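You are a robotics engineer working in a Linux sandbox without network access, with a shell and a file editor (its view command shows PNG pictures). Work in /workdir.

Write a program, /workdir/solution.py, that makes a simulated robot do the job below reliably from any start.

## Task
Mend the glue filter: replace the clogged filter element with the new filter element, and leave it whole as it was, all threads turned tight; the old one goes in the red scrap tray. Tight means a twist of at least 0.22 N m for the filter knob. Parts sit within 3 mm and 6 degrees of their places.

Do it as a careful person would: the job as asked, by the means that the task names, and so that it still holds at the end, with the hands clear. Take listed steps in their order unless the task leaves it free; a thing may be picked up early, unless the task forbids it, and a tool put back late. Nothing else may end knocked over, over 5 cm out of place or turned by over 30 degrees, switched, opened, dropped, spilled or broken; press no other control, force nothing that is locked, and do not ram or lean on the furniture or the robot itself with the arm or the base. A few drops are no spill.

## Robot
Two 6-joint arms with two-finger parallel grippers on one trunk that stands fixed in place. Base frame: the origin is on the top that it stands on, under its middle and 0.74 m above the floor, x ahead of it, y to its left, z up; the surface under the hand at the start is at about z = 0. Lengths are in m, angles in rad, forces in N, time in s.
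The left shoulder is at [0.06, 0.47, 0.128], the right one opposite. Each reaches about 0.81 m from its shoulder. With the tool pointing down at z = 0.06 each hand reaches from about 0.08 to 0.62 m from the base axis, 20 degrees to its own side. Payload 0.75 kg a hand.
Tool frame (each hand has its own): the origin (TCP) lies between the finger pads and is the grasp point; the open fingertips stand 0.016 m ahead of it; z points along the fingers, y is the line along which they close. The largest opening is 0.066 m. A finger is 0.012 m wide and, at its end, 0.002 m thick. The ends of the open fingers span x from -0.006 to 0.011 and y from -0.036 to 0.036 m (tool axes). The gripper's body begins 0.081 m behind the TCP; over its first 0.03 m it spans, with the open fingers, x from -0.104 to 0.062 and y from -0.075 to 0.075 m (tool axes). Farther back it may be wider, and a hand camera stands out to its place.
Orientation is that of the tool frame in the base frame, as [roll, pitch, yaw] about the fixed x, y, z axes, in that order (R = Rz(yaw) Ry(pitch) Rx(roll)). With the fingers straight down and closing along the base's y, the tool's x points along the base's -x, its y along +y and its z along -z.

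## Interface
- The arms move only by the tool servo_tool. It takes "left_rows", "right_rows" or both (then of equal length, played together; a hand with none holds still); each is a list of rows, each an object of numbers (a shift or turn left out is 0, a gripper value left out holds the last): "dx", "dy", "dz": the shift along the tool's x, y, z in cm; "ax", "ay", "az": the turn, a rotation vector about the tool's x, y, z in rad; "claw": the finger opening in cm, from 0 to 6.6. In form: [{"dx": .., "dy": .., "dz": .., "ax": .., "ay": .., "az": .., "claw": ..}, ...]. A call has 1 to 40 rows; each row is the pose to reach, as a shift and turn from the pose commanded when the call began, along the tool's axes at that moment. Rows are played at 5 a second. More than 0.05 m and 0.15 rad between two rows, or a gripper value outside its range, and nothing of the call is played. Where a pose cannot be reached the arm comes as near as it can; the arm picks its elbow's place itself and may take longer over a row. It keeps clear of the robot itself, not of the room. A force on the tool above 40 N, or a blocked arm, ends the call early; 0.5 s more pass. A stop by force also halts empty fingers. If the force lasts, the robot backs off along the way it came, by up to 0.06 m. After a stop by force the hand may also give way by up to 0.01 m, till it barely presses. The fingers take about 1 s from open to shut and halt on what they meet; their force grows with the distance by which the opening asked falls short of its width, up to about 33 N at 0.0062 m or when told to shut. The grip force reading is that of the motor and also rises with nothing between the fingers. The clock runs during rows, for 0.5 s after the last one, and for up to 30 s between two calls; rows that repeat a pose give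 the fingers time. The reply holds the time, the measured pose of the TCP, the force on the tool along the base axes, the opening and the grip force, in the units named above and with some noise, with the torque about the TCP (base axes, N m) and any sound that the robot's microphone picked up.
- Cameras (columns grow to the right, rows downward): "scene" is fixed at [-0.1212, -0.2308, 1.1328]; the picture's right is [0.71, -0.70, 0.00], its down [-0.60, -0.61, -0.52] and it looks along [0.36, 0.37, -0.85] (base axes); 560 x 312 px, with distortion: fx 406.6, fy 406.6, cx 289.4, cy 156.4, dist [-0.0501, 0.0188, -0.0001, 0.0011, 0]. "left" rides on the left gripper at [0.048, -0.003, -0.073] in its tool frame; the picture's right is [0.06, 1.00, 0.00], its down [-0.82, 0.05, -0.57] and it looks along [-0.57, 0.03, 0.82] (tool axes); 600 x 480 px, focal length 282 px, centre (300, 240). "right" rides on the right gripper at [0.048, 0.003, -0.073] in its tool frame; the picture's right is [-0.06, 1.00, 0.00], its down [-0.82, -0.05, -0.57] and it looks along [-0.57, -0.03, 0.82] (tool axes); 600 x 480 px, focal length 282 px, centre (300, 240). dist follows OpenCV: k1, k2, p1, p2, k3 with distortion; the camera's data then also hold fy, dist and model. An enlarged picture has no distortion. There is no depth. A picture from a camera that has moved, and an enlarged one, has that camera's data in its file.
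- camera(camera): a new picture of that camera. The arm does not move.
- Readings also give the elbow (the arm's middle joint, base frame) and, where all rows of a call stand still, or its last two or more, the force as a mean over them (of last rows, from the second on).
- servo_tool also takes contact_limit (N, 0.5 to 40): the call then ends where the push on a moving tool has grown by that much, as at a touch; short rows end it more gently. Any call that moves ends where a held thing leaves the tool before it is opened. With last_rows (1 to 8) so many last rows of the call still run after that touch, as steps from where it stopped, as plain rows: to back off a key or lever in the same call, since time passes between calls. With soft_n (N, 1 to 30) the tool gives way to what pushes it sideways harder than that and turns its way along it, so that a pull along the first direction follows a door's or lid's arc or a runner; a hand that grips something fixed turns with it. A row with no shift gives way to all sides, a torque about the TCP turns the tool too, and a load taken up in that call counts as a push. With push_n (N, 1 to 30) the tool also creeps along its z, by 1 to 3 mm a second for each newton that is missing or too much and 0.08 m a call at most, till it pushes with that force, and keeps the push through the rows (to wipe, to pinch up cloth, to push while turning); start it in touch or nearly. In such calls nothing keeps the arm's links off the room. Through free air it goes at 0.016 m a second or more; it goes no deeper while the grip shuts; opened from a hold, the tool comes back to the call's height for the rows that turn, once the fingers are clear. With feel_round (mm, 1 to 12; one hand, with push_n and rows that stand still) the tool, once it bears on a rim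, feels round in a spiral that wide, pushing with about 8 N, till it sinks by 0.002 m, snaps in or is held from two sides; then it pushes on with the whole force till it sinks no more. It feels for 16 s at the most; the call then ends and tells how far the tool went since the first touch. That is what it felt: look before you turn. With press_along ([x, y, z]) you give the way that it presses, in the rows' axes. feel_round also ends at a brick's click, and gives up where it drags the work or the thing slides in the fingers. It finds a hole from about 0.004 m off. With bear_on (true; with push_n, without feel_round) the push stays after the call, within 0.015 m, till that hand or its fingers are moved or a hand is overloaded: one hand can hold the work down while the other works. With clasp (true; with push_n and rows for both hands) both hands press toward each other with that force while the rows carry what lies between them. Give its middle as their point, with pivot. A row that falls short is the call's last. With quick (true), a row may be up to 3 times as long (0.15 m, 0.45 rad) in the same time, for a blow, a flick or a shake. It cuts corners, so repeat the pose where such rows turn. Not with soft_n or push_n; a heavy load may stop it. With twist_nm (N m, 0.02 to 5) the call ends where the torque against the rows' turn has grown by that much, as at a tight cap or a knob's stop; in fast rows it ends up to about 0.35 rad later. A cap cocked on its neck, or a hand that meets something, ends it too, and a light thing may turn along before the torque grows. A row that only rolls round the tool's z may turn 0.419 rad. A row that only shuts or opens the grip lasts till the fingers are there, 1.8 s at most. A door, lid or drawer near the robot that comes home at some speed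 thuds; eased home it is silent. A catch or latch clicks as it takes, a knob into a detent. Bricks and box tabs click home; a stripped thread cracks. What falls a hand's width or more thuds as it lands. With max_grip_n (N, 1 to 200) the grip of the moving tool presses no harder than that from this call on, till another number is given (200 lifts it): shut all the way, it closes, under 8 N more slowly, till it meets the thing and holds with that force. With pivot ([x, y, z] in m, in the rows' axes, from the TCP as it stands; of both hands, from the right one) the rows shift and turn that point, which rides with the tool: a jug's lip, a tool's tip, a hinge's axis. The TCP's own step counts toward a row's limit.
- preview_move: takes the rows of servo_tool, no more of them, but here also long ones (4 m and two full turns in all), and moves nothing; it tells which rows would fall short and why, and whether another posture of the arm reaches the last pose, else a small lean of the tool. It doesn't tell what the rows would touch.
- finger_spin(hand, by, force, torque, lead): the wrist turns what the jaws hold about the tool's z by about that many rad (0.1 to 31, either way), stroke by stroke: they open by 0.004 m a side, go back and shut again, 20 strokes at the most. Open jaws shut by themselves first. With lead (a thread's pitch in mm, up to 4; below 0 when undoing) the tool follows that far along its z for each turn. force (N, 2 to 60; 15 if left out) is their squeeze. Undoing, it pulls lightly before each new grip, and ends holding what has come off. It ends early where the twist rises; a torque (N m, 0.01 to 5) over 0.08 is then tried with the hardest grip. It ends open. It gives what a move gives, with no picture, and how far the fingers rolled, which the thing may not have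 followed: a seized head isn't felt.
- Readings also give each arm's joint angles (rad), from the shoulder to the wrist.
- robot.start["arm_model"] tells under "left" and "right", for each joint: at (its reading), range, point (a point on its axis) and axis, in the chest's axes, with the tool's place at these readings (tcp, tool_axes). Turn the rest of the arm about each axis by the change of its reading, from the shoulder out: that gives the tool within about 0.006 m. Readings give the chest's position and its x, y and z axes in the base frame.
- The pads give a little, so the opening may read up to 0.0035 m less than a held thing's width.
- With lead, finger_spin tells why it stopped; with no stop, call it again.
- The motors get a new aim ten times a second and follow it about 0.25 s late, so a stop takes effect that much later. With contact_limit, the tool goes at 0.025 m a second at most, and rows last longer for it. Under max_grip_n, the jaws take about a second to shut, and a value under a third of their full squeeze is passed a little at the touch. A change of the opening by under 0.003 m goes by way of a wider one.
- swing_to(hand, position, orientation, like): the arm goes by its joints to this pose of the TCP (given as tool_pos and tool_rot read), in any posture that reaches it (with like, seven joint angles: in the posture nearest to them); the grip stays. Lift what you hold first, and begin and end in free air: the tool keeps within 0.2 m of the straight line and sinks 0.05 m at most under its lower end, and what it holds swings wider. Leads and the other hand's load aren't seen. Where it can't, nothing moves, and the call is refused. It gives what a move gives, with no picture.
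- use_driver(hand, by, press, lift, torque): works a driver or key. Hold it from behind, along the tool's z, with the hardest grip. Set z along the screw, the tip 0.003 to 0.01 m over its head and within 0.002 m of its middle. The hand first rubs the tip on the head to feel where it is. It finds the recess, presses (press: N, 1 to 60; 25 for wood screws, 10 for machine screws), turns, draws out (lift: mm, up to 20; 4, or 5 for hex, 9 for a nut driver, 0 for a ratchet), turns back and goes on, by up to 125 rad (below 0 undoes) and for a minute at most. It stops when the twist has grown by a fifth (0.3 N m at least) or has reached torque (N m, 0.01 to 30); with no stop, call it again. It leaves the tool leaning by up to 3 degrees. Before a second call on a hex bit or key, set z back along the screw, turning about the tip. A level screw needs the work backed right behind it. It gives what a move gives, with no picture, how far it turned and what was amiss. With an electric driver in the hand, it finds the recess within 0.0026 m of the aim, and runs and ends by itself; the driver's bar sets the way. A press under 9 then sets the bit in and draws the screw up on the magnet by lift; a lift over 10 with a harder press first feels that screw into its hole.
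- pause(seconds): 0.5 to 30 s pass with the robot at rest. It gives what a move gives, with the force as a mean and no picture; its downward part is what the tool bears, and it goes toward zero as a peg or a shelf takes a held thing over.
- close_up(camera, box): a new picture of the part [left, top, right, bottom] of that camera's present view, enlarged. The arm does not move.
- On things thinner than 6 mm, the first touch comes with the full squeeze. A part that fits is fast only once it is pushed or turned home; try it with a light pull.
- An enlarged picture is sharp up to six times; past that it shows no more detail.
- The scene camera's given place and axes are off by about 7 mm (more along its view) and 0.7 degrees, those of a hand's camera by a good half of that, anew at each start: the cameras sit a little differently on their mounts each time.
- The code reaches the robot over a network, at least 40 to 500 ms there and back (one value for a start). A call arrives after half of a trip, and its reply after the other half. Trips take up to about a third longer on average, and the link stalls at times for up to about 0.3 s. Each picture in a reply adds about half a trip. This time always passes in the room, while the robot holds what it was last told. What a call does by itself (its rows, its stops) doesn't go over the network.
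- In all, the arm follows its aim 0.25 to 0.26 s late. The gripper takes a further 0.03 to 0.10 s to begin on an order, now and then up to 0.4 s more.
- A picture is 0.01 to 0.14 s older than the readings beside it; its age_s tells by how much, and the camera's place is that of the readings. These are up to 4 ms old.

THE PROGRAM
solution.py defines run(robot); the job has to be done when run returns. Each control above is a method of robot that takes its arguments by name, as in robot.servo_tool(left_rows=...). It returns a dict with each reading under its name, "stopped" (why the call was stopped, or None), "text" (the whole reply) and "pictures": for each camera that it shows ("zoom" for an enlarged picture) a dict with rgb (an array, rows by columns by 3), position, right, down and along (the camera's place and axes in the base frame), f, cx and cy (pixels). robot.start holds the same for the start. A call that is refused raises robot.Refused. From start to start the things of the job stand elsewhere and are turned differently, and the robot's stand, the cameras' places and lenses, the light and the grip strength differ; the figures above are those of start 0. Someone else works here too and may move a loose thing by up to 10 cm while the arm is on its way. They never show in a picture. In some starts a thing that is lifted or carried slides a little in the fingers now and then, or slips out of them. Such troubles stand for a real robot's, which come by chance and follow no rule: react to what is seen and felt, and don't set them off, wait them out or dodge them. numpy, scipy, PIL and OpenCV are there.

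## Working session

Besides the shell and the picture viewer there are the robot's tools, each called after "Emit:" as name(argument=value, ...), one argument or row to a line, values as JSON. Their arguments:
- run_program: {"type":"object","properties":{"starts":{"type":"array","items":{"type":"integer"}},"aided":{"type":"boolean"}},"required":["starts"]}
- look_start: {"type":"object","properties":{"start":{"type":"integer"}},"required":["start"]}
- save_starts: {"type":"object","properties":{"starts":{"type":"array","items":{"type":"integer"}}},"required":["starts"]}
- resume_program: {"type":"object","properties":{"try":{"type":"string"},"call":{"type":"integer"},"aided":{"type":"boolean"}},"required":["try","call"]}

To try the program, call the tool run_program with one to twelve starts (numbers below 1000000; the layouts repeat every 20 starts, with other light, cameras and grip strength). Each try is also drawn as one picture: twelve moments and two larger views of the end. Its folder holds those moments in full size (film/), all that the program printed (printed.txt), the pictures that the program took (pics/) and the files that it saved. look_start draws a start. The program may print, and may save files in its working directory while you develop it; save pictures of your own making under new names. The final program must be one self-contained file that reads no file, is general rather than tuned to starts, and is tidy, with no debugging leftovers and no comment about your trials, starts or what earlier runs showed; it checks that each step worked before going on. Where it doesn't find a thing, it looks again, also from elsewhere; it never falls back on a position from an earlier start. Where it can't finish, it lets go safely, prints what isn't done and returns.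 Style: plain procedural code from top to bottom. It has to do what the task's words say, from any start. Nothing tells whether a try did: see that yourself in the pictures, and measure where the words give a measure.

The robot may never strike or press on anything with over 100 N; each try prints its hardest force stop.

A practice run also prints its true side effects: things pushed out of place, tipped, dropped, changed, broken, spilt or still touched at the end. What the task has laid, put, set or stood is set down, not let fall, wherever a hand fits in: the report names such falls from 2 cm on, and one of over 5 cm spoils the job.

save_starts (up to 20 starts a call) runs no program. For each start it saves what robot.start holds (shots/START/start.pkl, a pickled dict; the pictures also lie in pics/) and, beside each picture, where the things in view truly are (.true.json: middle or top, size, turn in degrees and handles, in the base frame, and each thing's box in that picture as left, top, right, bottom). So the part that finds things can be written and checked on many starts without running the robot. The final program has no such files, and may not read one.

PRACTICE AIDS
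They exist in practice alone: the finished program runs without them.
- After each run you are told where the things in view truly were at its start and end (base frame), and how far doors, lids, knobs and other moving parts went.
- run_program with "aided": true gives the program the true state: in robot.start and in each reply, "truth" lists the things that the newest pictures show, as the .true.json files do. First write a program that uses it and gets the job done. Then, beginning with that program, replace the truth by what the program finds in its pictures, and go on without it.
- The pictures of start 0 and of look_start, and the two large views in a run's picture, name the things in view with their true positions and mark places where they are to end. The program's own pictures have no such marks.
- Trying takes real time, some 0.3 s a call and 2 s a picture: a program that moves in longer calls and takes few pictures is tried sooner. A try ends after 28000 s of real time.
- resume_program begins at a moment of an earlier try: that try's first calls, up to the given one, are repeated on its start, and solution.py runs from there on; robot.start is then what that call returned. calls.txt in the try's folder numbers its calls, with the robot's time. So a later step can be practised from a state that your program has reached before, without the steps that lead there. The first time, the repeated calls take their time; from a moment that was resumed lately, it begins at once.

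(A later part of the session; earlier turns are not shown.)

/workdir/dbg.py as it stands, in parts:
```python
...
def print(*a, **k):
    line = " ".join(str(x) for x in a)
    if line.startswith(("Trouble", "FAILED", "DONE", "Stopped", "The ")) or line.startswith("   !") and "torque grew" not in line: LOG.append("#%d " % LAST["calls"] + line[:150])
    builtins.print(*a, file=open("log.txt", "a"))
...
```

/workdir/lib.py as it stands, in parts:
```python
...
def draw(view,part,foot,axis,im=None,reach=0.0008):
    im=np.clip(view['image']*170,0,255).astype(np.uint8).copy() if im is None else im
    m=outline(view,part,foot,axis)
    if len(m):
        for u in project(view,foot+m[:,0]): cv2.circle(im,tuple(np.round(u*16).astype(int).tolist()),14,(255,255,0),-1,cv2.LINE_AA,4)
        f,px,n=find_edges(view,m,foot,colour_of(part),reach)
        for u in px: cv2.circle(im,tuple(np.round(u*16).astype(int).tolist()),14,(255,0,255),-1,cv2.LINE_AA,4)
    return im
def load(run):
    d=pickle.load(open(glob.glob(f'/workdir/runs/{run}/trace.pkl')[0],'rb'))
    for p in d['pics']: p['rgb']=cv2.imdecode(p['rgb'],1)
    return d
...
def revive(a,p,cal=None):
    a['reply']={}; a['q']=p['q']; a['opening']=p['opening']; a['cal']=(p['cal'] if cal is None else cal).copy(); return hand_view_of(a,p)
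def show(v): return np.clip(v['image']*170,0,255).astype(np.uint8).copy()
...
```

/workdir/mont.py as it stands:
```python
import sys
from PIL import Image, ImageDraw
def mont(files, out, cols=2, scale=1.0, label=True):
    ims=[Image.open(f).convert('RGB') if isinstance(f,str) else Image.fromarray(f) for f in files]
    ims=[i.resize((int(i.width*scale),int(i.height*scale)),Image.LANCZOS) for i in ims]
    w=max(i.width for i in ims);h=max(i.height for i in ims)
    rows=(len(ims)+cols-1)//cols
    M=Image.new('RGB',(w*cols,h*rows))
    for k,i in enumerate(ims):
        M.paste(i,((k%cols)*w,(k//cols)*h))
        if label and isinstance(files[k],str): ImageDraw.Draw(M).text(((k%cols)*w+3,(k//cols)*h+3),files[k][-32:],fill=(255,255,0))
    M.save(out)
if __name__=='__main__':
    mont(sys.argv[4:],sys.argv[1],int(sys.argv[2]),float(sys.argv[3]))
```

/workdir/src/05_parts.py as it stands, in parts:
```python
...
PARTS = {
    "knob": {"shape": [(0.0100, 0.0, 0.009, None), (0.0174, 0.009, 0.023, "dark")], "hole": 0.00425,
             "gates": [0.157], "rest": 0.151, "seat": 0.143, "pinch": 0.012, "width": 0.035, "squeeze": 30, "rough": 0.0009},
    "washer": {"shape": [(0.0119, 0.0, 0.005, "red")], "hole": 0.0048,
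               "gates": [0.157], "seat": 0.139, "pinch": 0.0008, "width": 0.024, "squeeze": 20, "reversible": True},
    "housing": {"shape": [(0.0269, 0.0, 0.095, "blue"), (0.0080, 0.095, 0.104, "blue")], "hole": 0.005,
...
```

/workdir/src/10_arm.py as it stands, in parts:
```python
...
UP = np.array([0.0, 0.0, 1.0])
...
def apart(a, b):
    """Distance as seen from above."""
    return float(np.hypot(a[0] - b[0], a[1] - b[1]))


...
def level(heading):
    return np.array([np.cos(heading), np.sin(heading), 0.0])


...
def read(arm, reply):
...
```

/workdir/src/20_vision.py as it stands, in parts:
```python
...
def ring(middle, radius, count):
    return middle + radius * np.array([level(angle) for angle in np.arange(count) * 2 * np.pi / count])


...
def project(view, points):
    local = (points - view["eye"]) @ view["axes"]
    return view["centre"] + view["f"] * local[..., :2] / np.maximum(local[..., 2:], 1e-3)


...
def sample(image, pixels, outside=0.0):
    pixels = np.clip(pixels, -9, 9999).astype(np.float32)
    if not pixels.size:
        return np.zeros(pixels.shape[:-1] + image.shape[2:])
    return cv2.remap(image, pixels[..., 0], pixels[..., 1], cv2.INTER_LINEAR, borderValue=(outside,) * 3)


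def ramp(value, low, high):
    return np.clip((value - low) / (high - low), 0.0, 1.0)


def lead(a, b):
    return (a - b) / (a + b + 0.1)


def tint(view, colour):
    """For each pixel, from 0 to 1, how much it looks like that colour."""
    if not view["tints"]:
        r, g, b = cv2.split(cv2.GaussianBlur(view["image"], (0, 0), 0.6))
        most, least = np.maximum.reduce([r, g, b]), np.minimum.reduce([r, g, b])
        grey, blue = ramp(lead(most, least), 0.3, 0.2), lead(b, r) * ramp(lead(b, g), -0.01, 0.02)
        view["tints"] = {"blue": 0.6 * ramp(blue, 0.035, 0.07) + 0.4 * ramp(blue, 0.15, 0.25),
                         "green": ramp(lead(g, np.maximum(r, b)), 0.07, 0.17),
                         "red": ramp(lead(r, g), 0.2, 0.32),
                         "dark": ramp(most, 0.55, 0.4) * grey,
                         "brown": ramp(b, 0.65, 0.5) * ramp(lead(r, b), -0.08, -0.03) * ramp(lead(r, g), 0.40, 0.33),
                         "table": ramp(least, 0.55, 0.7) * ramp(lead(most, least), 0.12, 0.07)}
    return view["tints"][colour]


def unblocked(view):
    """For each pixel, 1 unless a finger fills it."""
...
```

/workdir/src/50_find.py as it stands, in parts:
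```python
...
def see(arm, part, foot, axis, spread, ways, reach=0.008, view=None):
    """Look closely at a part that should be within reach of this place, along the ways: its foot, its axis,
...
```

```bash
cd /workdir; echo 105; sed -n '/test drops the old/,/== putting the old/p;/test drops the washer/,/== putting on the washer/p' runs/036_start105/log.txt | grep -v -E "guess|ends" | cut -c1-190 | head -70;  echo 114; sed -n '/test drops the old/,$p' runs/036_start114/log.txt | grep -E "see #|Trouble" | cut -c1-190 | head -24
```

```text
105
The test drops the old element from [-0.011 -0.226  0.089]
   ! right 473.7 None ['heard: thud']
Trouble: the old element has left the fingers
  see #226 old element missing foot [ -12.3 -226.3    1.8] moved [  0.5  -2.7 -28.2] tilt [0.2 0.4] share 0.88 TRUE [-0.009, -0.223, 0.034] foot [0.004, 0.064] tilt 0
  see #227 old element missing foot [ -12.3 -226.2    1.8] moved [ 51.5  34.6 -28.2] tilt [0.2 0.3] share 0.88 TRUE [-0.009, -0.223, 0.034] foot [0.004, 0.064] tilt 0
  see #228 old element missing foot [ 60.9 -20.2   6.9] moved [ -4.8  -1.4 -23.1] tilt [-0.7  0.9] share 0.28 TRUE [-0.009, -0.223, 0.034] foot [0.004, 0.064] tilt 0
  see #229 old element missing foot [ 5.1 33.   3.6] moved [ 38.2  -9.7 -26.4] tilt [-1.   0.5] share 0.21 TRUE [-0.009, -0.223, 0.034] foot [0.004, 0.064] tilt 0
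  see #231 old element missing foot [ -12.4 -226.     1.3] moved [ -0.2   0.1 -30.5] tilt [-0.   0.6] share 0.89 TRUE [-0.009, -0.223, 0.034] foot [0.004, 0.064] tilt 0
== putting the old element in the tray: call 231
The test drops the washer from [0.098 0.029 0.173]
Trouble: the washer has left the fingers
  see #342 washer missing foot [ 98.7  27.6 148.6] moved [0.5 0.7 0.6] tilt [-0.2 -0.5] share 1.00 TRUE [0.102, 0.032, 0.155] foot [0.144, 0.166] tilt 50
  see #344 washer on rod foot [ 98.4  28.7 151.8] moved [0.2 1.8 3.2] tilt [-6.1 -4.4] share 1.00 TRUE [0.102, 0.032, 0.155] foot [0.144, 0.166] tilt 50
  see #346 washer on rod foot [ 98.4  28.4 152.3] moved [0.2 1.5 0.5] tilt [-6.1 -5.1] share 1.00 TRUE [0.102, 0.032, 0.155] foot [0.144, 0.166] tilt 50
  see #348 washer on rod foot [ 98.3  28.6 152.3] moved [ 0.2  1.6 -0. ] tilt [-6.3 -5.5] share 1.00 TRUE [0.102, 0.032, 0.155] foot [0.144, 0.166] tilt 50
Trouble: the washer is not where it was
  see #351 washer missing foot [ 98.5  27.5 148.8] moved [0.4 0.6 0.8] tilt [-0.2 -0.5] share 1.00 TRUE [0.102, 0.032, 0.155] foot [0.144, 0.166] tilt 50
  see #353 washer on rod foot [ 98.5  28.5 152.1] moved [0.4 1.6 3.3] tilt [-7.2 -5.2] share 1.00 TRUE [0.102, 0.032, 0.155] foot [0.144, 0.166] tilt 50
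  see #355 washer on rod foot [ 98.5  28.5 152.3] moved [0.3 1.6 0.2] tilt [-7.  -5.4] share 1.00 TRUE [0.102, 0.032, 0.155] foot [0.144, 0.166] tilt 50
  see #357 washer on rod foot [ 98.4  28.5 152.3] moved [0.2 1.6 0. ] tilt [-7.  -5.6] share 1.00 TRUE [0.102, 0.032, 0.155] foot [0.144, 0.166] tilt 50
Trouble: the washer is not where it was
  see #360 washer missing foot [ 98.3  27.5 148.3] moved [0.1 0.6 0.3] tilt [-0.2 -0.4] share 1.00 TRUE [0.102, 0.032, 0.155] foot [0.144, 0.166] tilt 50
  see #362 washer on rod foot [ 98.4  28.4 151.9] moved [0.3 1.5 3.5] tilt [-5.8 -5. ] share 1.00 TRUE [0.102, 0.032, 0.155] foot [0.144, 0.166] tilt 50
  see #364 washer on rod foot [ 98.2  28.5 152.1] moved [0.1 1.6 0.2] tilt [-6.1 -5.2] share 1.00 TRUE [0.102, 0.032, 0.155] foot [0.144, 0.166] tilt 50
  see #366 washer on rod foot [ 98.5  28.5 152.3] moved [0.4 1.6 0.2] tilt [-6.  -4.9] share 1.00 TRUE [0.102, 0.032, 0.155] foot [0.144, 0.166] tilt 50
Trouble: the washer is not where it was
  see #369 washer missing foot [ 98.6  27.4 147.9] moved [ 0.4  0.5 -0.1] tilt [-0.2 -0.5] share 1.00 TRUE [0.102, 0.032, 0.155] foot [0.144, 0.166] tilt 50
  see #371 washer on rod foot [ 98.5  28.4 152.1] moved [0.3 1.5 4.1] tilt [-6.2 -5.5] share 1.00 TRUE [0.102, 0.032, 0.155] foot [0.144, 0.166] tilt 50
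  see #373 washer on rod foot [ 98.6  28.7 152.2] moved [0.5 1.8 0.1] tilt [-6.8 -6.1] share 1.00 TRUE [0.102, 0.032, 0.155] foot [0.144, 0.166] tilt 50
  see #375 washer on rod foot [ 98.5  28.6 152.1] moved [ 0.4  1.7 -0.1] tilt [-6.8 -5.8] share 1.00 TRUE [0.102, 0.032, 0.155] foot [0.144, 0.166] tilt 50
Trouble: the washer is not where it was
  see #378 washer missing foot [ 98.4  27.5 148.5] moved [0.3 0.6 0.5] tilt [-0.2 -0.5] share 1.00 TRUE [0.102, 0.032, 0.155] foot [0.144, 0.166] tilt 50
  see #380 washer on rod foot [ 98.3  28.3 152.1] moved [0.2 1.4 3.6] tilt [-5.9 -2.7] share 1.00 TRUE [0.102, 0.032, 0.155] foot [0.144, 0.166] tilt 50
   hover left t 808.7 miss [-0.3  1.6 19.2] deg [ 0.3  0.2 -0.1] F [-1.3, 2.1, -1.6]
   down left t 812.1 miss [0.4 1.1 0.3] deg [ 0.1 -0.2  0.1] F [0.0, 1.6, -1.9]
   settled left t 812.1 miss [0.4 1.1 0.3] deg [ 0.1 -0.2  0.1] F [0.0, 1.6, -1.9]
grip left t 813.7 p [ 98.7  25.2 169.3] tilt [0.2  0.15] w 23.0 g 19.4 F [-0.1, 2.4, -0.6] M [-0.12, -0.04, -0.01] 
  see #383 washer held foot [ 98.3  28.1 152.1] moved [0.1 1.2 0. ] tilt [-2.6  3.9] share 0.96 TRUE [0.102, 0.032, 0.156] foot [0.145, 0.167] tilt 50
  hold [ 2.9 -0.3 17.2] [ 4.3 -2. ]
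lifted left t 816.0 p [ 98.8  26.  184.9] tilt [0.32 0.05] w 23.0 g 19.3 F [-0.6, 2.7, -1.5] M [-0.09, -0.03, 0.02] 
  see #386 washer held foot [ 97.7  27.6 168.6] moved [ 0.1 -0.2 -0.1] tilt [-2.1  2.6] share 0.96 TRUE [0.101, 0.032, 0.172] foot [0.161, 0.183] tilt 46
  hold [ 2.7 -0.2 17.3] [ 7.2 -3.9]
   before left t 820.8 miss [ 0.9 -0.9  0.8] deg [ 0.  -0.2 -0.2] F [0.1, -1.0, -0.4]
   settled left t 825.5 miss [ 0.3 -0.3 -0.1] deg [0.2 0.  0. ] F [0.1, -2.8, 1.3]
   through left t 827.8 miss [ 0.4 -0.   2.1] deg [-0.3 -0.2  0.1] F [0.8, -4.1, 2.6]
  see #391 washer held foot [ 98.4  27.3 155.7] moved [-0.2  0.4  0.6] tilt [-0.7  2.8] share 0.98 TRUE [0.102, 0.031, 0.158] foot [0.149, 0.168] tilt 33
  hold [ 3.2 -0.4 16.8] [ 9.8 -4.2]
   before left t 829.9 miss [-0.3  0.9  0.2] deg [-0.   0.1  0.1] F [-0.2, 3.9, -1.8]
   settled left t 832.2 miss [-0.2  0.   1. ] deg [-0.2  0.   0.1] F [0.2, -3.1, 0.6]
   through left t 834.8 miss [ 0.1 -1.   2.2] deg [-0.5 -0.2  0. ] F [0.4, -1.8, 2.8]
  see #395 washer held foot [ 98.9  24.7 155.9] moved [0.5 0.4 0.8] tilt [ 1.4 -0.1] share 1.00 TRUE [0.103, 0.028, 0.159] foot [0.155, 0.163] tilt 6
  hold [ 3.7  0.1 16. ] [ 9.  -2.6]
   before left t 837.1 miss [ 0.3 -0.6 -2.6] deg [ 0.2 -0.1  0. ] F [0.4, -6.0, 2.2]
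   settled left t 846.6 miss [ 0.1 -0.2 -0.2] deg [-0.4  0.1 -0. ] F [-0.6, 2.0, -2.2]
   through left t 849.0 miss [ 0.1 -0.7  1.2] deg [-0.3  0.   0. ] F [-0.5, -1.5, -1.3]
  see #402 washer held foot [ 98.2  27.6 154.7] moved [0.  0.  0.5] tilt [ 0.6 -1.3] share 1.00 TRUE [0.102, 0.031, 0.157] foot [0.154, 0.161] tilt 4
  hold [ 3.8  0.1 15.5] [ 7.4 -2.2]
   seat left t 851.5 miss [ 0.1 -0.3 -0. ] deg [-0.1 -0.1  0.1] F [-0.1, -3.2, 1.3]
  see #406 washer on rod foot [ 98.3  26.5 139. ] moved [ 0.2 -0.4 -9. ] tilt [0. 0.] share 1.00 TRUE [0.102, 0.03, 0.141] foot [0.139, 0.144] tilt 0
== putting on the washer: call 406
114
Trouble: the old element has left the fingers
  see #194 old element missing foot [184.  196.7  15.7] moved [-45.  -22.2 -14.3] tilt [ 9.5 14.6] share 0.32 TRUE [0.205, 0.194, 0.017] foot [-0.005, 0.039] tilt 90
  see #195 old element missing foot [189.2 200.9  -1.2] moved [ 82.2  -2.4 -31.2] tilt [-1.8  1.2] share 0.10 TRUE [0.205, 0.194, 0.017] foot [-0.005, 0.039] tilt 90
  see #196 old element missing foot [170.   80.6   3. ] moved [ 18.4  10.8 -27. ] tilt [-1.5  1.8] share 0.11 TRUE [0.205, 0.194, 0.017] foot [-0.005, 0.039] tilt 90
  see #197 old element missing foot [ 76.2 169.7  30. ] moved [0. 0. 0.] tilt [0. 0.] share 0.00 TRUE [0.205, 0.194, 0.017] foot [-0.005, 0.039] tilt 90
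  see #199 old element missing foot [215.7 182.7  45. ] moved [ 26.7 -21.6   0.7] tilt [-40.3  21.9] share 0.34 TRUE [0.205, 0.194, 0.017] foot [-0.005, 0.039] tilt 90
  see #202 old element missing foot [249.3 201.8  -2. ] moved [ 12.5  -6.3 -32. ] tilt [-0.1  1.1] share 0.07 TRUE [0.205, 0.194, 0.017] foot [-0.005, 0.039] tilt 90
  see #203 old element missing foot [190.   43.5  -1.9] moved [ 35.1 -27.1 -31.9] tilt [0.8 0.4] share 0.15 TRUE [0.205, 0.194, 0.017] foot [-0.005, 0.039] tilt 90
  see #204 old element missing foot [459.3 114.9  -3.5] moved [ 65.2 -34.3 -33.5] tilt [0.1 0.6] share 0.12 TRUE [0.205, 0.194, 0.017] foot [-0.005, 0.039] tilt 90
  see #205 old element missing foot [138.7  -4.    2.6] moved [ -0.9  33.3 -27.4] tilt [-1.9 -0.2] share 0.14 TRUE [0.205, 0.194, 0.017] foot [-0.005, 0.039] tilt 90
  see #208 old element missing foot [183.5 215.   48.7] moved [-38.4 -10.9  18.7] tilt [ 32.8 -37.8] share 0.43 TRUE [0.205, 0.194, 0.017] foot [-0.005, 0.039] tilt 90
  see #209 old element missing foot [114.  217.1  -1.5] moved [  6.1   8.8 -31.5] tilt [ 0.3 -0.2] share 0.18 TRUE [0.205, 0.194, 0.017] foot [-0.005, 0.039] tilt 90
  see #210 old element missing foot [170.5  79.1  -0.3] moved [ 19.    1.3 -30.3] tilt [-0.9 -0.1] share 0.14 TRUE [0.205, 0.194, 0.017] foot [-0.005, 0.039] tilt 90
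  see #211 old element missing foot [114.  216.8  -1.5] moved [ 33.9  38.6 -31.5] tilt [ 0.2 -0.2] share 0.18 TRUE [0.205, 0.194, 0.017] foot [-0.005, 0.039] tilt 90
  see #213 old element missing foot [169.8 218.6  -5. ] moved [-31.   23.5 -39.1] tilt [2.3 1.2] share 0.22 TRUE [0.205, 0.194, 0.017] foot [-0.005, 0.039] tilt 90
  see #216 old element missing foot [169.1 220.2  -4.1] moved [-42.5 -14.7 -34.1] tilt [1.8 0.8] share 0.25 TRUE [0.205, 0.194, 0.017] foot [-0.005, 0.039] tilt 90
  see #217 old element missing foot [103.4 208.4  30. ] moved [0. 0. 0.] tilt [0. 0.] share 0.00 TRUE [0.205, 0.194, 0.017] foot [-0.005, 0.039] tilt 90
  see #218 old element missing foot [164.   79.1   1.6] moved [ 12.5   6.6 -28.4] tilt [-1.7  0.3] share 0.17 TRUE [0.205, 0.194, 0.017] foot [-0.005, 0.039] tilt 90
  see #219 old element missing foot [109.3 207.7  12.5] moved [ 37.   29.7 -17.5] tilt [-4.5 15.3] share 0.08 TRUE [0.205, 0.194, 0.017] foot [-0.005, 0.039] tilt 90
  see #222 old element missing foot [205.7 168.1  22.9] moved [ -5.8 -42.4  -7.1] tilt [-5.4 57. ] share 0.16 TRUE [0.205, 0.194, 0.017] foot [-0.005, 0.039] tilt 90
  see #223 old element missing foot [102.  203.1  30. ] moved [0. 0. 0.] tilt [0. 0.] share 0.00 TRUE [0.205, 0.194, 0.017] foot [-0.005, 0.039] tilt 90
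  see #224 old element missing foot [109.6  82.7  -3.6] moved [-32.7   8.9 -33.6] tilt [-1.7  3. ] share 0.30 TRUE [0.205, 0.194, 0.017] foot [-0.005, 0.039] tilt 90
  see #225 old element missing foot [ 69.3 170.6  30. ] moved [0. 0. 0.] tilt [0. 0.] share 0.00 TRUE [0.205, 0.194, 0.017] foot [-0.005, 0.039] tilt 90
  see #228 old element missing foot [239.7 182.5  -0.8] moved [ 32.1   6.5 -30.8] tilt [ 0.2 -0.4] share 0.14 TRUE [0.205, 0.194, 0.017] foot [-0.005, 0.039] tilt 90
```

```bash
cd /workdir; cat > t_pic3.py <<'EOF'
from lib import *
import builtins, sys; print=builtins.print
ims=[]
for spec in sys.argv[2:]:
    run,calls=spec.split(':'); d=load(run); arms={s:dict(a) for s,a in d['arms'].items()}
    for p in d['pics']:
        if str(p.get('call')) in calls.split(','):
            v=revive(arms[p['side']],p); im=show(v)
            if 'found' in p and p['found'][2]>0: im=draw(v,dict(PARTS[p['part']],name=p['part']),*p['found'][:2])
            cv2.putText(im,"%s #%s"%(run,p.get('call','')),(5,20),0,0.7,(255,255,0),2); ims.append(im)
            ims.append(np.repeat((255*tint(v,sys.argv[1])*unblocked(v)).astype(np.uint8)[...,None],3,2))
mont(ims,'v/a.png',4,0.6); print(len(ims))
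EOF
grep -E "see #" runs/036_start113/log.txt | sed -n '/old element missing/p' | head -6 | cut -c1-190; python3 t_pic3.py brown 036_start114:194,199,208,222 036_start113:213,214,215,216
```

```text
  see #212 old element missing foot [146.1  19.2 103.1] moved [-0.7  0.3  3.1] tilt [-0.4  0.2] share 0.15 TRUE [0.236, 0.337, 0.02] foot [0.0, 0.041] tilt 90
  see #215 old element missing foot [154.7  78.2  -1.2] moved [  5.7   4.8 -31.2] tilt [ 0.6 -0.2] share 0.19 
  see #216 old element missing foot [152.9 -29.8  -1.3] moved [  8.1   9.3 -31.3] tilt [1.5 0.8] share 0.13 
  see #217 old element missing foot [170.9  76.9  -0.6] moved [-82.4  -6.7 -30.6] tilt [-1.1 -0.1] share 0.17 
  see #218 old element missing foot [ -7.6 -25.7   1.6] moved [-34.4 -38.2 -28.4] tilt [ 1.9 -1.1] share 0.12 
  see #221 old element missing foot [162.9  74.8   1. ] moved [  7.6   8.2 -29. ] tilt [-1.   1.6] share 0.15 
12
```

View /workdir/v/a.png

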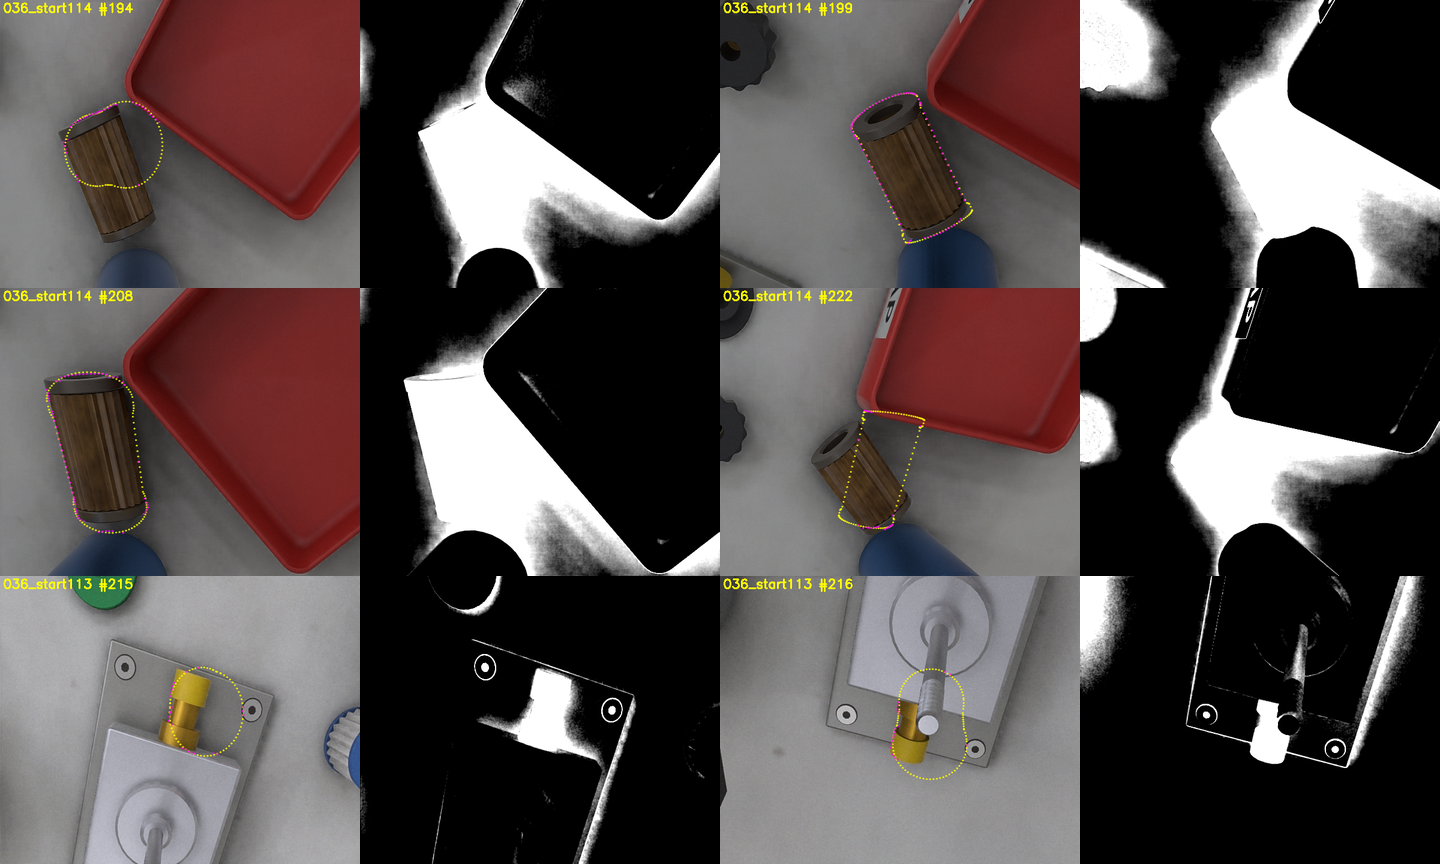

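```bash
cd /workdir; cat > t_brown.py <<'EOF'
from lib import *
import builtins, sys; print=builtins.print
P=dict(PARTS['old element'],name='old element')
def stats(c):
    r,g,b=c.T; f=lambda x:'%.2f/%.2f/%.2f'%tuple(np.percentile(x,[10,50,90]))
    return 'b '+f(b)+' rb '+f(lead(r,b))+' rg '+f(lead(r,g))
for run in sys.argv[1:]:
    d=load(run); arms={s:dict(a) for s,a in d['arms'].items()}; cap=[];ple=[];side=[];n=0
    for p in d['pics']:
        if p.get('part')=='old element' and p['found'][2]>0.6 and p['found'][1][2]>0.95:
            v=revive(arms[p['side']],p); foot=p['found'][0]; n+=1
            img=cv2.GaussianBlur(v['image'],(0,0),0.6)
            S=lambda pts: sample(img,project(v,pts)[None])[0]
            cap.append(S(ring(foot+0.06*UP,0.0145,24)))
            h=np.arctan2(*(v['eye']-foot)[1::-1])
            if apart(v['eye'],foot)>0.035:
                ple.append(S(np.array([foot+z*UP+0.0155*level(h+a) for z in (0.015,0.03,0.04) for a in np.linspace(-0.7,0.7,20)])))
                side.append(S(np.array([foot+z*UP+0.0169*level(h+a) for z in (0.002,) for a in np.linspace(-0.7,0.7,20)])))
    if ple: print(run,n,'CAP',stats(np.vstack(cap)),'| PLEAT',stats(np.vstack(ple)),'| SIDE',stats(np.vstack(side)))
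EOF
python3 t_brown.py $(cd runs; ls -d 032* 035* 036* | while read r; do [ -f $r/trace.pkl ] && echo $r; done); python3 - <<'EOF'
import sys; sys.path.insert(0,'/workdir')
from lib import *
import builtins; print=builtins.print
d=load('036_start114'); arms={s:dict(a) for s,a in d['arms'].items()}
for p in d['pics']:
    if p.get('call')==194:
        v=revive(arms[p['side']],p)
        for nm,(x,y) in dict(shadow=(250,230),shadow2=(330,300),shadow3=(420,350),cap=(150,205),cap2=(215,375),pleat=(170,280),tray=(260,170),tray2=(400,150)).items():
            c=v['image'][y-2:y+3,x-2:x+3].mean((0,1)); print(nm,c,lead(c[0],c[2]),lead(c[0],c[1]))
EOF
```

```text
032_start25 4 CAP b 0.20/0.31/0.45 rb 0.03/0.06/0.08 rg 0.02/0.03/0.04 | PLEAT b 0.14/0.28/0.48 rb 0.08/0.23/0.52 rg 0.05/0.12/0.35 | SIDE b 0.16/0.32/0.49 rb -0.02/0.13/0.48 rg -0.00/0.13/0.45
032_start28 5 CAP b 0.18/0.31/0.35 rb 0.03/0.05/0.07 rg 0.02/0.03/0.04 | PLEAT b 0.13/0.21/0.40 rb 0.10/0.43/0.49 rg 0.06/0.23/0.32 | SIDE b 0.15/0.34/0.44 rb -0.02/0.18/0.37 rg 0.00/0.18/0.35
032_start30 5 CAP b 0.17/0.26/0.42 rb 0.04/0.08/0.47 rg 0.02/0.04/0.46 | PLEAT b 0.14/0.28/0.46 rb 0.06/0.19/0.52 rg 0.04/0.10/0.31 | SIDE b 0.26/0.39/0.50 rb -0.01/0.06/0.24 rg 0.01/0.04/0.22
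032_start31 5 CAP b 0.18/0.26/0.33 rb 0.04/0.07/0.09 rg 0.02/0.03/0.04 | PLEAT b 0.09/0.19/0.36 rb 0.12/0.43/0.52 rg 0.07/0.22/0.32 | SIDE b 0.11/0.29/0.44 rb -0.01/0.16/0.47 rg 0.00/0.15/0.43
032_start32 5 CAP b 0.20/0.30/0.52 rb 0.01/0.06/0.08 rg 0.00/0.03/0.04 | PLEAT b 0.10/0.23/0.36 rb 0.09/0.41/0.53 rg 0.05/0.19/0.32 | SIDE b 0.09/0.34/0.60 rb -0.01/0.12/0.46 rg -0.00/0.10/0.42
032_start33 4 CAP b 0.21/0.33/0.47 rb 0.02/0.07/0.08 rg 0.01/0.03/0.04 | PLEAT b 0.16/0.27/0.47 rb 0.10/0.25/0.51 rg 0.06/0.13/0.31 | SIDE b 0.25/0.36/0.46 rb -0.01/0.12/0.27 rg 0.00/0.10/0.23
032_start35 5 CAP b 0.20/0.28/0.43 rb 0.04/0.08/0.45 rg 0.02/0.04/0.44 | PLEAT b 0.02/0.22/0.45 rb 0.10/0.35/0.55 rg 0.06/0.20/0.37 | SIDE b 0.29/0.42/0.54 rb -0.00/0.06/0.27 rg 0.01/0.03/0.24
032_start40 4 CAP b 0.18/0.30/0.44 rb 0.03/0.07/0.08 rg 0.02/0.03/0.04 | PLEAT b 0.17/0.27/0.45 rb 0.09/0.28/0.50 rg 0.06/0.14/0.31 | SIDE b 0.27/0.41/0.50 rb -0.02/0.08/0.26 rg -0.00/0.07/0.24
032_start45 4 CAP b 0.24/0.38/0.50 rb 0.03/0.06/0.08 rg 0.01/0.03/0.04 | PLEAT b 0.14/0.29/0.47 rb 0.11/0.25/0.54 rg 0.07/0.13/0.36 | SIDE b 0.27/0.38/0.49 rb -0.00/0.12/0.30 rg 0.01/0.11/0.26
032_start50 5 CAP b 0.19/0.31/0.36 rb 0.04/0.06/0.07 rg 0.02/0.03/0.04 | PLEAT b 0.13/0.19/0.40 rb 0.10/0.39/0.50 rg 0.06/0.20/0.32 | SIDE b 0.15/0.31/0.47 rb -0.02/0.13/0.45 rg 0.00/0.14/0.43
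035_start101 5 CAP b 0.20/0.33/0.40 rb 0.04/0.06/0.08 rg 0.01/0.03/0.04 | PLEAT b 0.13/0.19/0.41 rb 0.11/0.41/0.51 rg 0.07/0.20/0.32 | SIDE b 0.18/0.30/0.52 rb -0.02/0.13/0.39 rg 0.00/0.13/0.38
035_start104 5 CAP b 0.15/0.31/0.57 rb 0.00/0.05/0.07 rg 0.00/0.02/0.04 | PLEAT b 0.10/0.22/0.36 rb 0.08/0.36/0.50 rg 0.05/0.18/0.31 | SIDE b 0.12/0.29/0.61 rb -0.02/0.08/0.41 rg 0.00/0.09/0.39
035_start106 5 CAP b 0.17/0.34/0.43 rb 0.01/0.05/0.08 rg 0.00/0.03/0.04 | PLEAT b 0.12/0.21/0.37 rb 0.07/0.40/0.51 rg 0.04/0.20/0.33 | SIDE b 0.14/0.33/0.54 rb -0.02/0.13/0.39 rg -0.00/0.12/0.38
035_start107 5 CAP b 0.20/0.34/0.42 rb 0.03/0.06/0.08 rg 0.01/0.03/0.04 | PLEAT b 0.13/0.20/0.44 rb 0.09/0.43/0.53 rg 0.06/0.22/0.34 | SIDE b 0.14/0.33/0.48 rb -0.02/0.25/0.46 rg -0.00/0.24/0.44
035_start108 5 CAP b 0.20/0.33/0.39 rb 0.04/0.06/0.08 rg 0.02/0.03/0.04 | PLEAT b 0.14/0.22/0.44 rb 0.08/0.41/0.50 rg 0.05/0.22/0.34 | SIDE b 0.17/0.32/0.49 rb -0.02/0.19/0.38 rg 0.00/0.19/0.37
035_start109 5 CAP b 0.19/0.31/0.38 rb 0.04/0.07/0.08 rg 0.02/0.03/0.04 | PLEAT b 0.11/0.16/0.41 rb 0.08/0.44/0.54 rg 0.05/0.25/0.36 | SIDE b 0.15/0.24/0.42 rb -0.01/0.32/0.47 rg 0.01/0.28/0.43
035_start45 5 CAP b 0.20/0.33/0.43 rb 0.03/0.06/0.07 rg 0.01/0.03/0.04 | PLEAT b 0.12/0.19/0.39 rb 0.10/0.43/0.54 rg 0.07/0.23/0.36 | SIDE b 0.17/0.29/0.49 rb -0.00/0.24/0.37 rg 0.01/0.22/0.33
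036_start102 6 CAP b 0.21/0.32/0.34 rb 0.06/0.07/0.08 rg 0.03/0.04/0.04 | PLEAT b 0.09/0.14/0.39 rb 0.11/0.49/0.55 rg 0.07/0.27/0.34 | SIDE b 0.09/0.13/0.49 rb -0.01/0.43/0.49 rg 0.01/0.38/0.44
036_start103 5 CAP b 0.19/0.31/0.41 rb 0.04/0.07/0.09 rg 0.02/0.03/0.04 | PLEAT b 0.13/0.22/0.39 rb 0.12/0.43/0.51 rg 0.07/0.19/0.31 | SIDE b 0.14/0.37/0.52 rb -0.01/0.10/0.43 rg 0.01/0.09/0.40
036_start105 7 CAP b 0.21/0.37/0.43 rb 0.06/0.07/0.09 rg 0.03/0.03/0.04 | PLEAT b 0.10/0.15/0.49 rb 0.09/0.49/0.56 rg 0.06/0.32/0.38 | SIDE b 0.12/0.19/0.43 rb 0.01/0.38/0.48 rg 0.01/0.36/0.43
036_start110 5 CAP b 0.23/0.37/0.39 rb 0.04/0.06/0.08 rg 0.02/0.03/0.04 | PLEAT b 0.09/0.14/0.41 rb 0.10/0.51/0.56 rg 0.06/0.28/0.36 | SIDE b 0.11/0.18/0.51 rb -0.01/0.40/0.45 rg 0.01/0.37/0.42
036_start111 4 CAP b 0.18/0.28/0.36 rb 0.05/0.08/0.10 rg 0.02/0.04/0.05 | PLEAT b 0.15/0.28/0.43 rb 0.10/0.29/0.50 rg 0.06/0.15/0.31 | SIDE b 0.22/0.43/0.48 rb -0.01/0.07/0.26 rg 0.00/0.08/0.23
036_start112 7 CAP b 0.22/0.36/0.38 rb 0.05/0.06/0.07 rg 0.03/0.03/0.04 | PLEAT b 0.09/0.14/0.39 rb 0.13/0.51/0.56 rg 0.08/0.29/0.35 | SIDE b 0.10/0.16/0.49 rb -0.01/0.42/0.49 rg 0.01/0.38/0.43
036_start113 2 CAP b 0.20/0.31/0.49 rb 0.02/0.06/0.08 rg 0.01/0.03/0.04 | PLEAT b 0.34/0.40/0.51 rb 0.08/0.12/0.17 rg 0.05/0.07/0.09 | SIDE b 0.35/0.45/0.52 rb -0.02/0.00/0.04 rg 0.00/0.01/0.03
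036_start114 2 CAP b 0.15/0.27/0.36 rb 0.02/0.06/0.17 rg 0.01/0.03/0.09 | PLEAT b 0.24/0.34/0.38 rb -0.00/0.12/0.16 rg 0.01/0.07/0.09 | SIDE b 0.41/0.48/0.66 rb -0.02/-0.01/0.00 rg -0.00/0.00/0.01
shadow [0.3255 0.3076 0.31  ] 0.021033669 0.024402078
shadow2 [0.4969 0.479  0.478 ] 0.017500697 0.016557219
shadow3 [0.5217 0.5081 0.5007] 0.01874252 0.012021707
cap [0.369  0.3429 0.3252] 0.05516058 0.032156486
cap2 [0.2923 0.2223 0.1498] 0.26289624 0.113937534
pleat [0.4071 0.2946 0.1735] 0.34326163 0.14029264
tray [0.4722 0.1547 0.1504] 0.44528735 0.4367444
tray2 [0.7273 0.2643 0.2587] 0.4314815 0.4241338
```

```bash
cd /workdir; cat t_near.py; python3 - <<'EOF'
def sub(f,a,b):
    s=open(f).read(); assert s.count(a)==1,(f,a,s.count(a)); open(f,'w').write(s.replace(a,b))
sub('src/20_vision.py','''        view["tints"] = {"blue"''','''        dull = ramp(r, 0.7, 0.55) * ramp(lead(r, b), -0.08, -0.03) * ramp(lead(r, g), 0.40, 0.33)
        view["tints"] = {"blue"''')
sub('src/20_vision.py','''ramp(b, 0.65, 0.5) * ramp(lead(r, b), -0.08, -0.03) * ramp(lead(r, g), 0.40, 0.33),''','''dull * np.maximum(0.55 * ramp(b, 0.55, 0.4), ramp(lead(r, b), 0.025, 0.055)),''')
EOF
python3 t_pic3.py brown 036_start114:194,199,208,222 036_start113:215,216 036_start105:226 036_start112:195,196
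```

```text
# re-run pose_near on saved zoom pictures of a missing part
from lib import *
import builtins, sys, lib; print=builtins.print
run,call=sys.argv[1],int(sys.argv[2]); gain=float(sys.argv[3])
class R0: start={}
d=load(run); w=restore(R0(),run,call); arms={a['side']:a for a in w['arms']}
for a in arms.values(): a['white']=a['white']*(gain if a['side']=='left' else 1)
lib.note=lambda *a: None
for p in d['pics']:
    if p.get('state')=='missing' and (len(sys.argv)<5 or p['call']<int(sys.argv[4])):
        v=revive(arms[p['side']],p); lib.hand_view=lambda *a: v
        share,foot,axis=pose_near(arms[p['side']],w,w['parts'][p['part']],p['guess'][0])
        print(p['call'],p['side'],round(share,2),np.round(foot*1000),np.round(axis,2),'before',round(p['found'][2],2))
16
```

View /workdir/v/a.png

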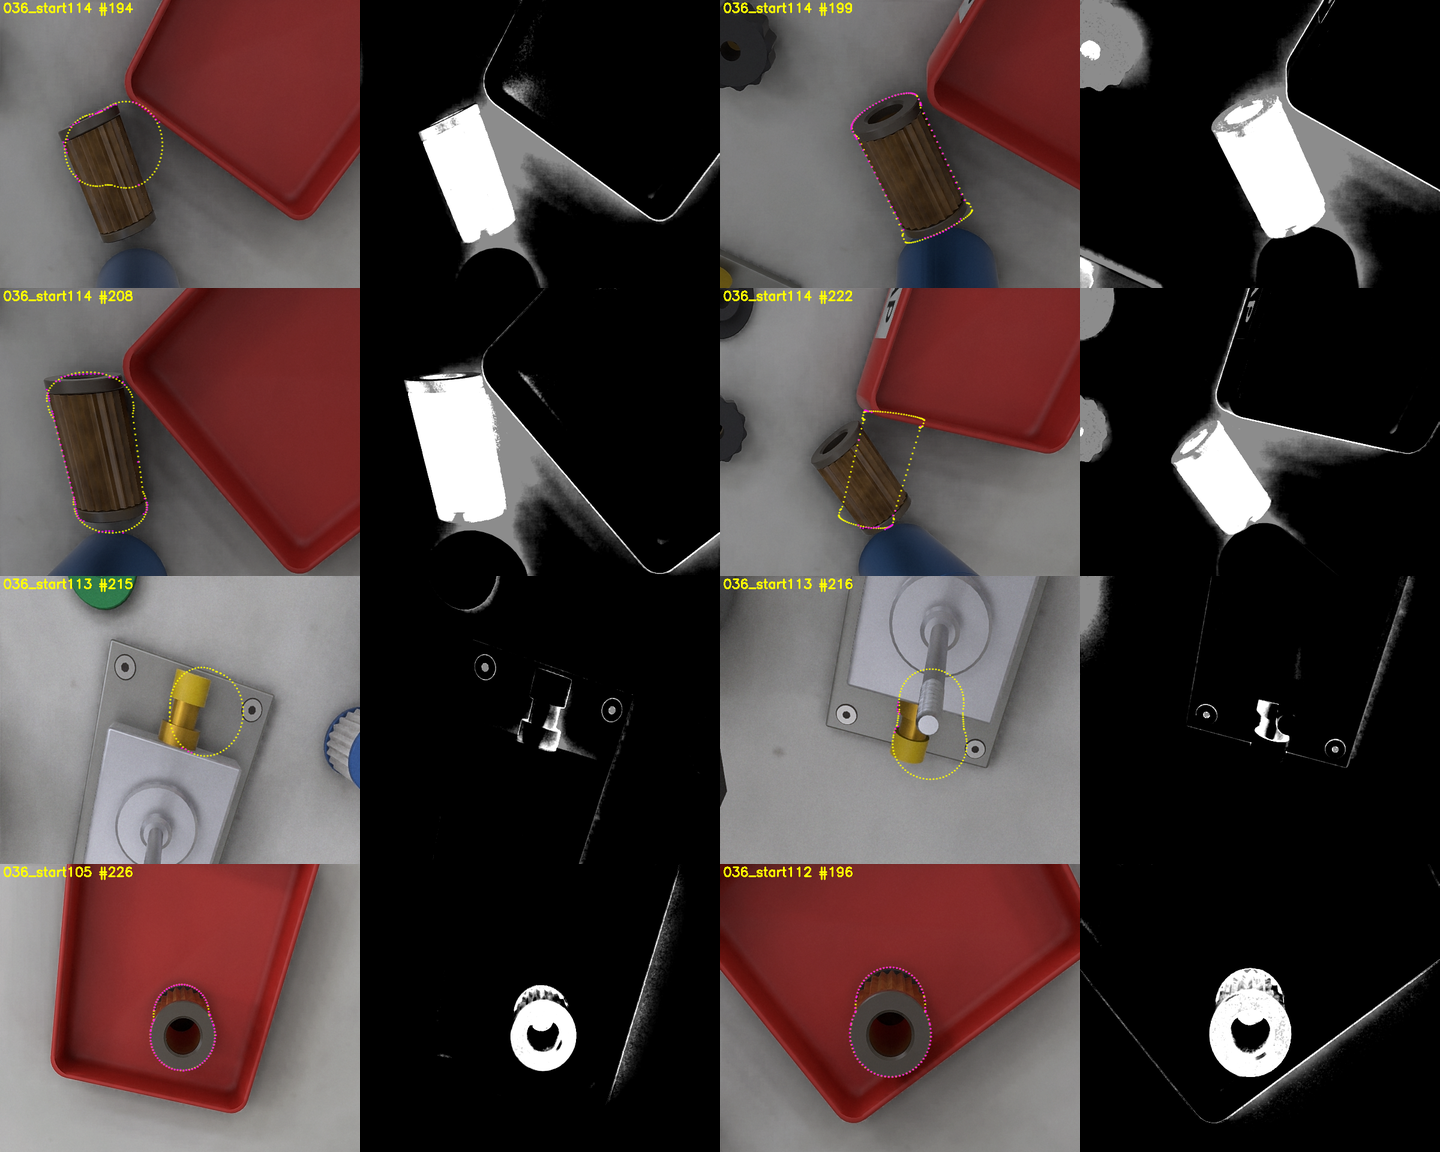

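```bash
cd /workdir; cat > t_reg.py <<'EOF'
# re-run see on saved pictures of a part
from lib import *
import builtins, sys, lib; print=builtins.print
lib.note=lambda *a: None
name=sys.argv[1]; P=dict(PARTS[name],name=name)
for run in sys.argv[2:]:
    d=load(run); arms={s:dict(a) for s,a in d['arms'].items()}; out=[]
    for p in d['pics']:
        if p.get('part')==name and p['state']!='missing' and p['found'][2]>0.4:
            v=revive(arms[p['side']],p); ways=v['tool'][1].T[[0,2]] if p['state']=='held' else np.eye(3)[:2]
            f=see(arms[p['side']],P,*p['guess'],(0.002,0.002,0.05),ways,0.008,v)
            out.append('%s %.2f>%.2f d%.1f'%(p['state'][-4:],p['found'][2],f[2],1000*np.linalg.norm(f[0]-p['found'][0])))
    print(run,' | '.join(out))
EOF
python3 t_reg.py "old element" $(cd runs; ls -d 032* 035* | while read r; do [ -f $r/trace.pkl ] && echo $r; done); ls runs/036_start114/*.pkl runs/036_start113/*.pkl | tr '\n' ' '; python3 t_near.py 036_start114 $(ls runs/036_start114 | grep state | sed 's/[^0-9]//g' | sort -n | tail -1) 1 230; rm -f log.txt
```

```text
032_start25  rod 0.89>0.83 d0.4 | held 0.92>0.85 d0.7 | held 0.97>0.92 d0.0 | tray 0.94>0.90 d0.2 | tray 0.96>0.00 d29.6
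032_start28  rod 0.94>0.86 d0.3 | held 0.92>0.90 d0.9 | held 0.93>0.85 d0.3 | tray 0.94>0.98 d0.1 | tray 0.96>0.00 d29.5
032_start30  rod 0.90>0.83 d0.2 | held 0.95>0.92 d1.2 | held 0.92>0.89 d0.3 | tray 0.96>0.88 d0.2 | tray 0.97>0.00 d37.1
032_start31  rod 0.93>0.87 d0.3 | held 0.97>0.92 d0.9 | held 0.97>0.94 d0.9 | tray 0.95>0.95 d0.2 | tray 0.97>0.00 d26.5
032_start32  rod 0.93>0.90 d0.5 | held 0.68>0.95 d6.5 | held 0.99>0.86 d0.5 | tray 0.94>0.90 d0.1 | tray 0.98>0.00 d28.4
032_start33  rod 0.90>0.82 d0.1 | held 0.95>0.84 d0.9 | held 0.99>0.96 d1.3 | tray 0.99>0.91 d0.2 | tray 0.99>0.00 d30.5
032_start35  rod 0.92>0.84 d0.5 | held 0.95>0.89 d1.4 | held 0.99>0.96 d1.3 | tray 0.94>0.83 d0.1 | tray 0.99>0.00 d36.0
032_start40  rod 0.94>0.80 d0.2 | held 0.95>0.82 d0.8 | held 0.99>0.96 d1.1 | tray 0.97>0.90 d0.0 | tray 0.99>0.00 d31.3
032_start45  rod 0.86>0.84 d0.1 | held 0.97>0.78 d0.9 | held 0.86>0.72 d1.2 | tray 0.92>0.81 d0.4
032_start50  rod 0.92>0.85 d0.5 | held 0.94>0.93 d1.7 | held 0.99>0.99 d1.4 | tray 0.98>0.98 d0.1 | tray 0.98>0.00 d26.4
035_start101  rod 0.91>0.78 d0.6 | held 0.93>0.89 d1.8 | held 0.92>0.90 d0.1 | tray 0.95>0.94 d0.1 | tray 0.92>0.00 d31.7
035_start104  rod 0.90>0.88 d0.9 | held 0.67>0.85 d4.8 | held 0.97>0.96 d0.1 | tray 0.81>0.80 d0.0 | tray 0.91>0.00 d30.6
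035_start106  rod 0.97>0.80 d0.4 | held 0.67>0.93 d4.8 | held 0.99>0.99 d0.0 | tray 0.98>0.87 d0.1 | tray 0.90>0.00 d30.7
035_start107  rod 0.93>0.77 d0.2 | held 0.97>0.86 d0.7 | held 0.99>0.99 d0.9 | tray 0.98>0.94 d0.2 | tray 0.88>0.00 d31.4
035_start108  rod 0.96>0.85 d0.1 | held 0.96>0.90 d0.6 | held 0.91>0.92 d0.7 | tray 0.98>0.92 d0.1 | tray 0.95>0.00 d30.7
035_start109  rod 0.94>0.88 d0.1 | held 0.95>0.89 d0.7 | held 0.90>0.86 d0.0 | tray 0.95>0.90 d0.2 | tray 0.89>0.00 d32.0
035_start45  rod 0.92>0.86 d0.5 | held 0.97>0.90 d0.6 | held 0.84>0.84 d1.1 | tray 0.90>0.88 d0.3 | tray 0.88>0.00 d31.4
runs/036_start113/state_140.pkl runs/036_start113/state_153.pkl runs/036_start113/state_167.pkl runs/036_start113/state_185.pkl runs/036_start113/state_200.pkl runs/036_start113/state_50.pkl runs/036_start113/trace.pkl runs/036_start114/state_115.pkl runs/036_start114/state_128.pkl runs/036_start114/state_141.pkl runs/036_start114/state_162.pkl runs/036_start114/state_181.pkl runs/036_start114/state_50.pkl runs/036_start114/trace.pkl 157 left 1.0 [ 92. 264.   0.] [-0. -0.  1.] before 1.0
158 left 0.35 [ 92. 264.   0.] [-0. -0.  1.] before 0.35
159 left 0.3 [145. -14.   3.] [0. 0. 1.] before 0.3
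160 left 0.46 [138.  17.  43.] [-0.41  0.9   0.14] before 0.46
162 left 1.0 [ 92. 264.   0.] [-0. -0.  1.] before 1.0
179 left 1.0 [ 31. 213.   1.] [ 0. -0.  1.] before 1.0
181 left 1.0 [ 31. 213.   1.] [0. 0. 1.] before 1.0
194 left 0.5 [221. 172.  27.] [-0.79  0.57 -0.23] before 0.32
195 left 0.2 [189. 201.  -0.] [-0.03  0.02  1.  ] before 0.1
196 left 0.1 [159.  76.  -0.] [0.   0.01 1.  ] before 0.11
197 left 0.0 [ 76. 170.  30.] [0. 0. 1.] before 0.0
199 left 0.69 [220. 173.  18.] [-0.8   0.6   0.04] before 0.34
202 left 0.22 [208. 196.  -3.] [0.03 0.01 1.  ] before 0.07
203 left 0.11 [125. -72.  -1.] [ 0.01 -0.    1.  ] before 0.15
204 left 0.0 [394. 149.  30.] [0. 0. 1.] before 0.12
205 left 0.11 [125. -73.  -1.] [ 0.02 -0.01  1.  ] before 0.14
208 left 0.64 [173. 206.  12.] [ 0.8  -0.59  0.02] before 0.43
209 left 0.16 [191. 213.  -0.] [-0. -0.  1.] before 0.18
210 left 0.13 [154.  91.   0.] [ 0. -0.  1.] before 0.14
211 left 0.0 [ 80. 178.  30.] [0. 0. 1.] before 0.18
213 left 0.7 [172. 209.  20.] [ 0.8  -0.6  -0.04] before 0.22
216 left 0.7 [172. 209.  20.] [ 0.79 -0.61 -0.05] before 0.25
217 left 0.29 [219. 175.  22.] [-0.79  0.61  0.05] before 0.0
218 left 0.22 [128. 111.  52.] [ 0.07 -0.83 -0.56] before 0.17
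219 left 0.0 [ 72. 178.  30.] [0. 0. 1.] before 0.08
222 left 0.7 [172. 207.  26.] [ 0.8  -0.57 -0.18] before 0.16
223 left 0.49 [172. 207.  30.] [ 0.78 -0.56 -0.29] before 0.0
224 left 0.1 [125.  87.   1.] [0.01 0.   1.  ] before 0.3
225 left 0.0 [ 69. 171.  30.] [0. 0. 1.] before 0.0
228 left 0.14 [216. 179.   1.] [-0.   -0.04  1.  ] before 0.14
229 left 0.16 [132.  77.  -3.] [0.01 0.01 1.  ] before 0.35
```

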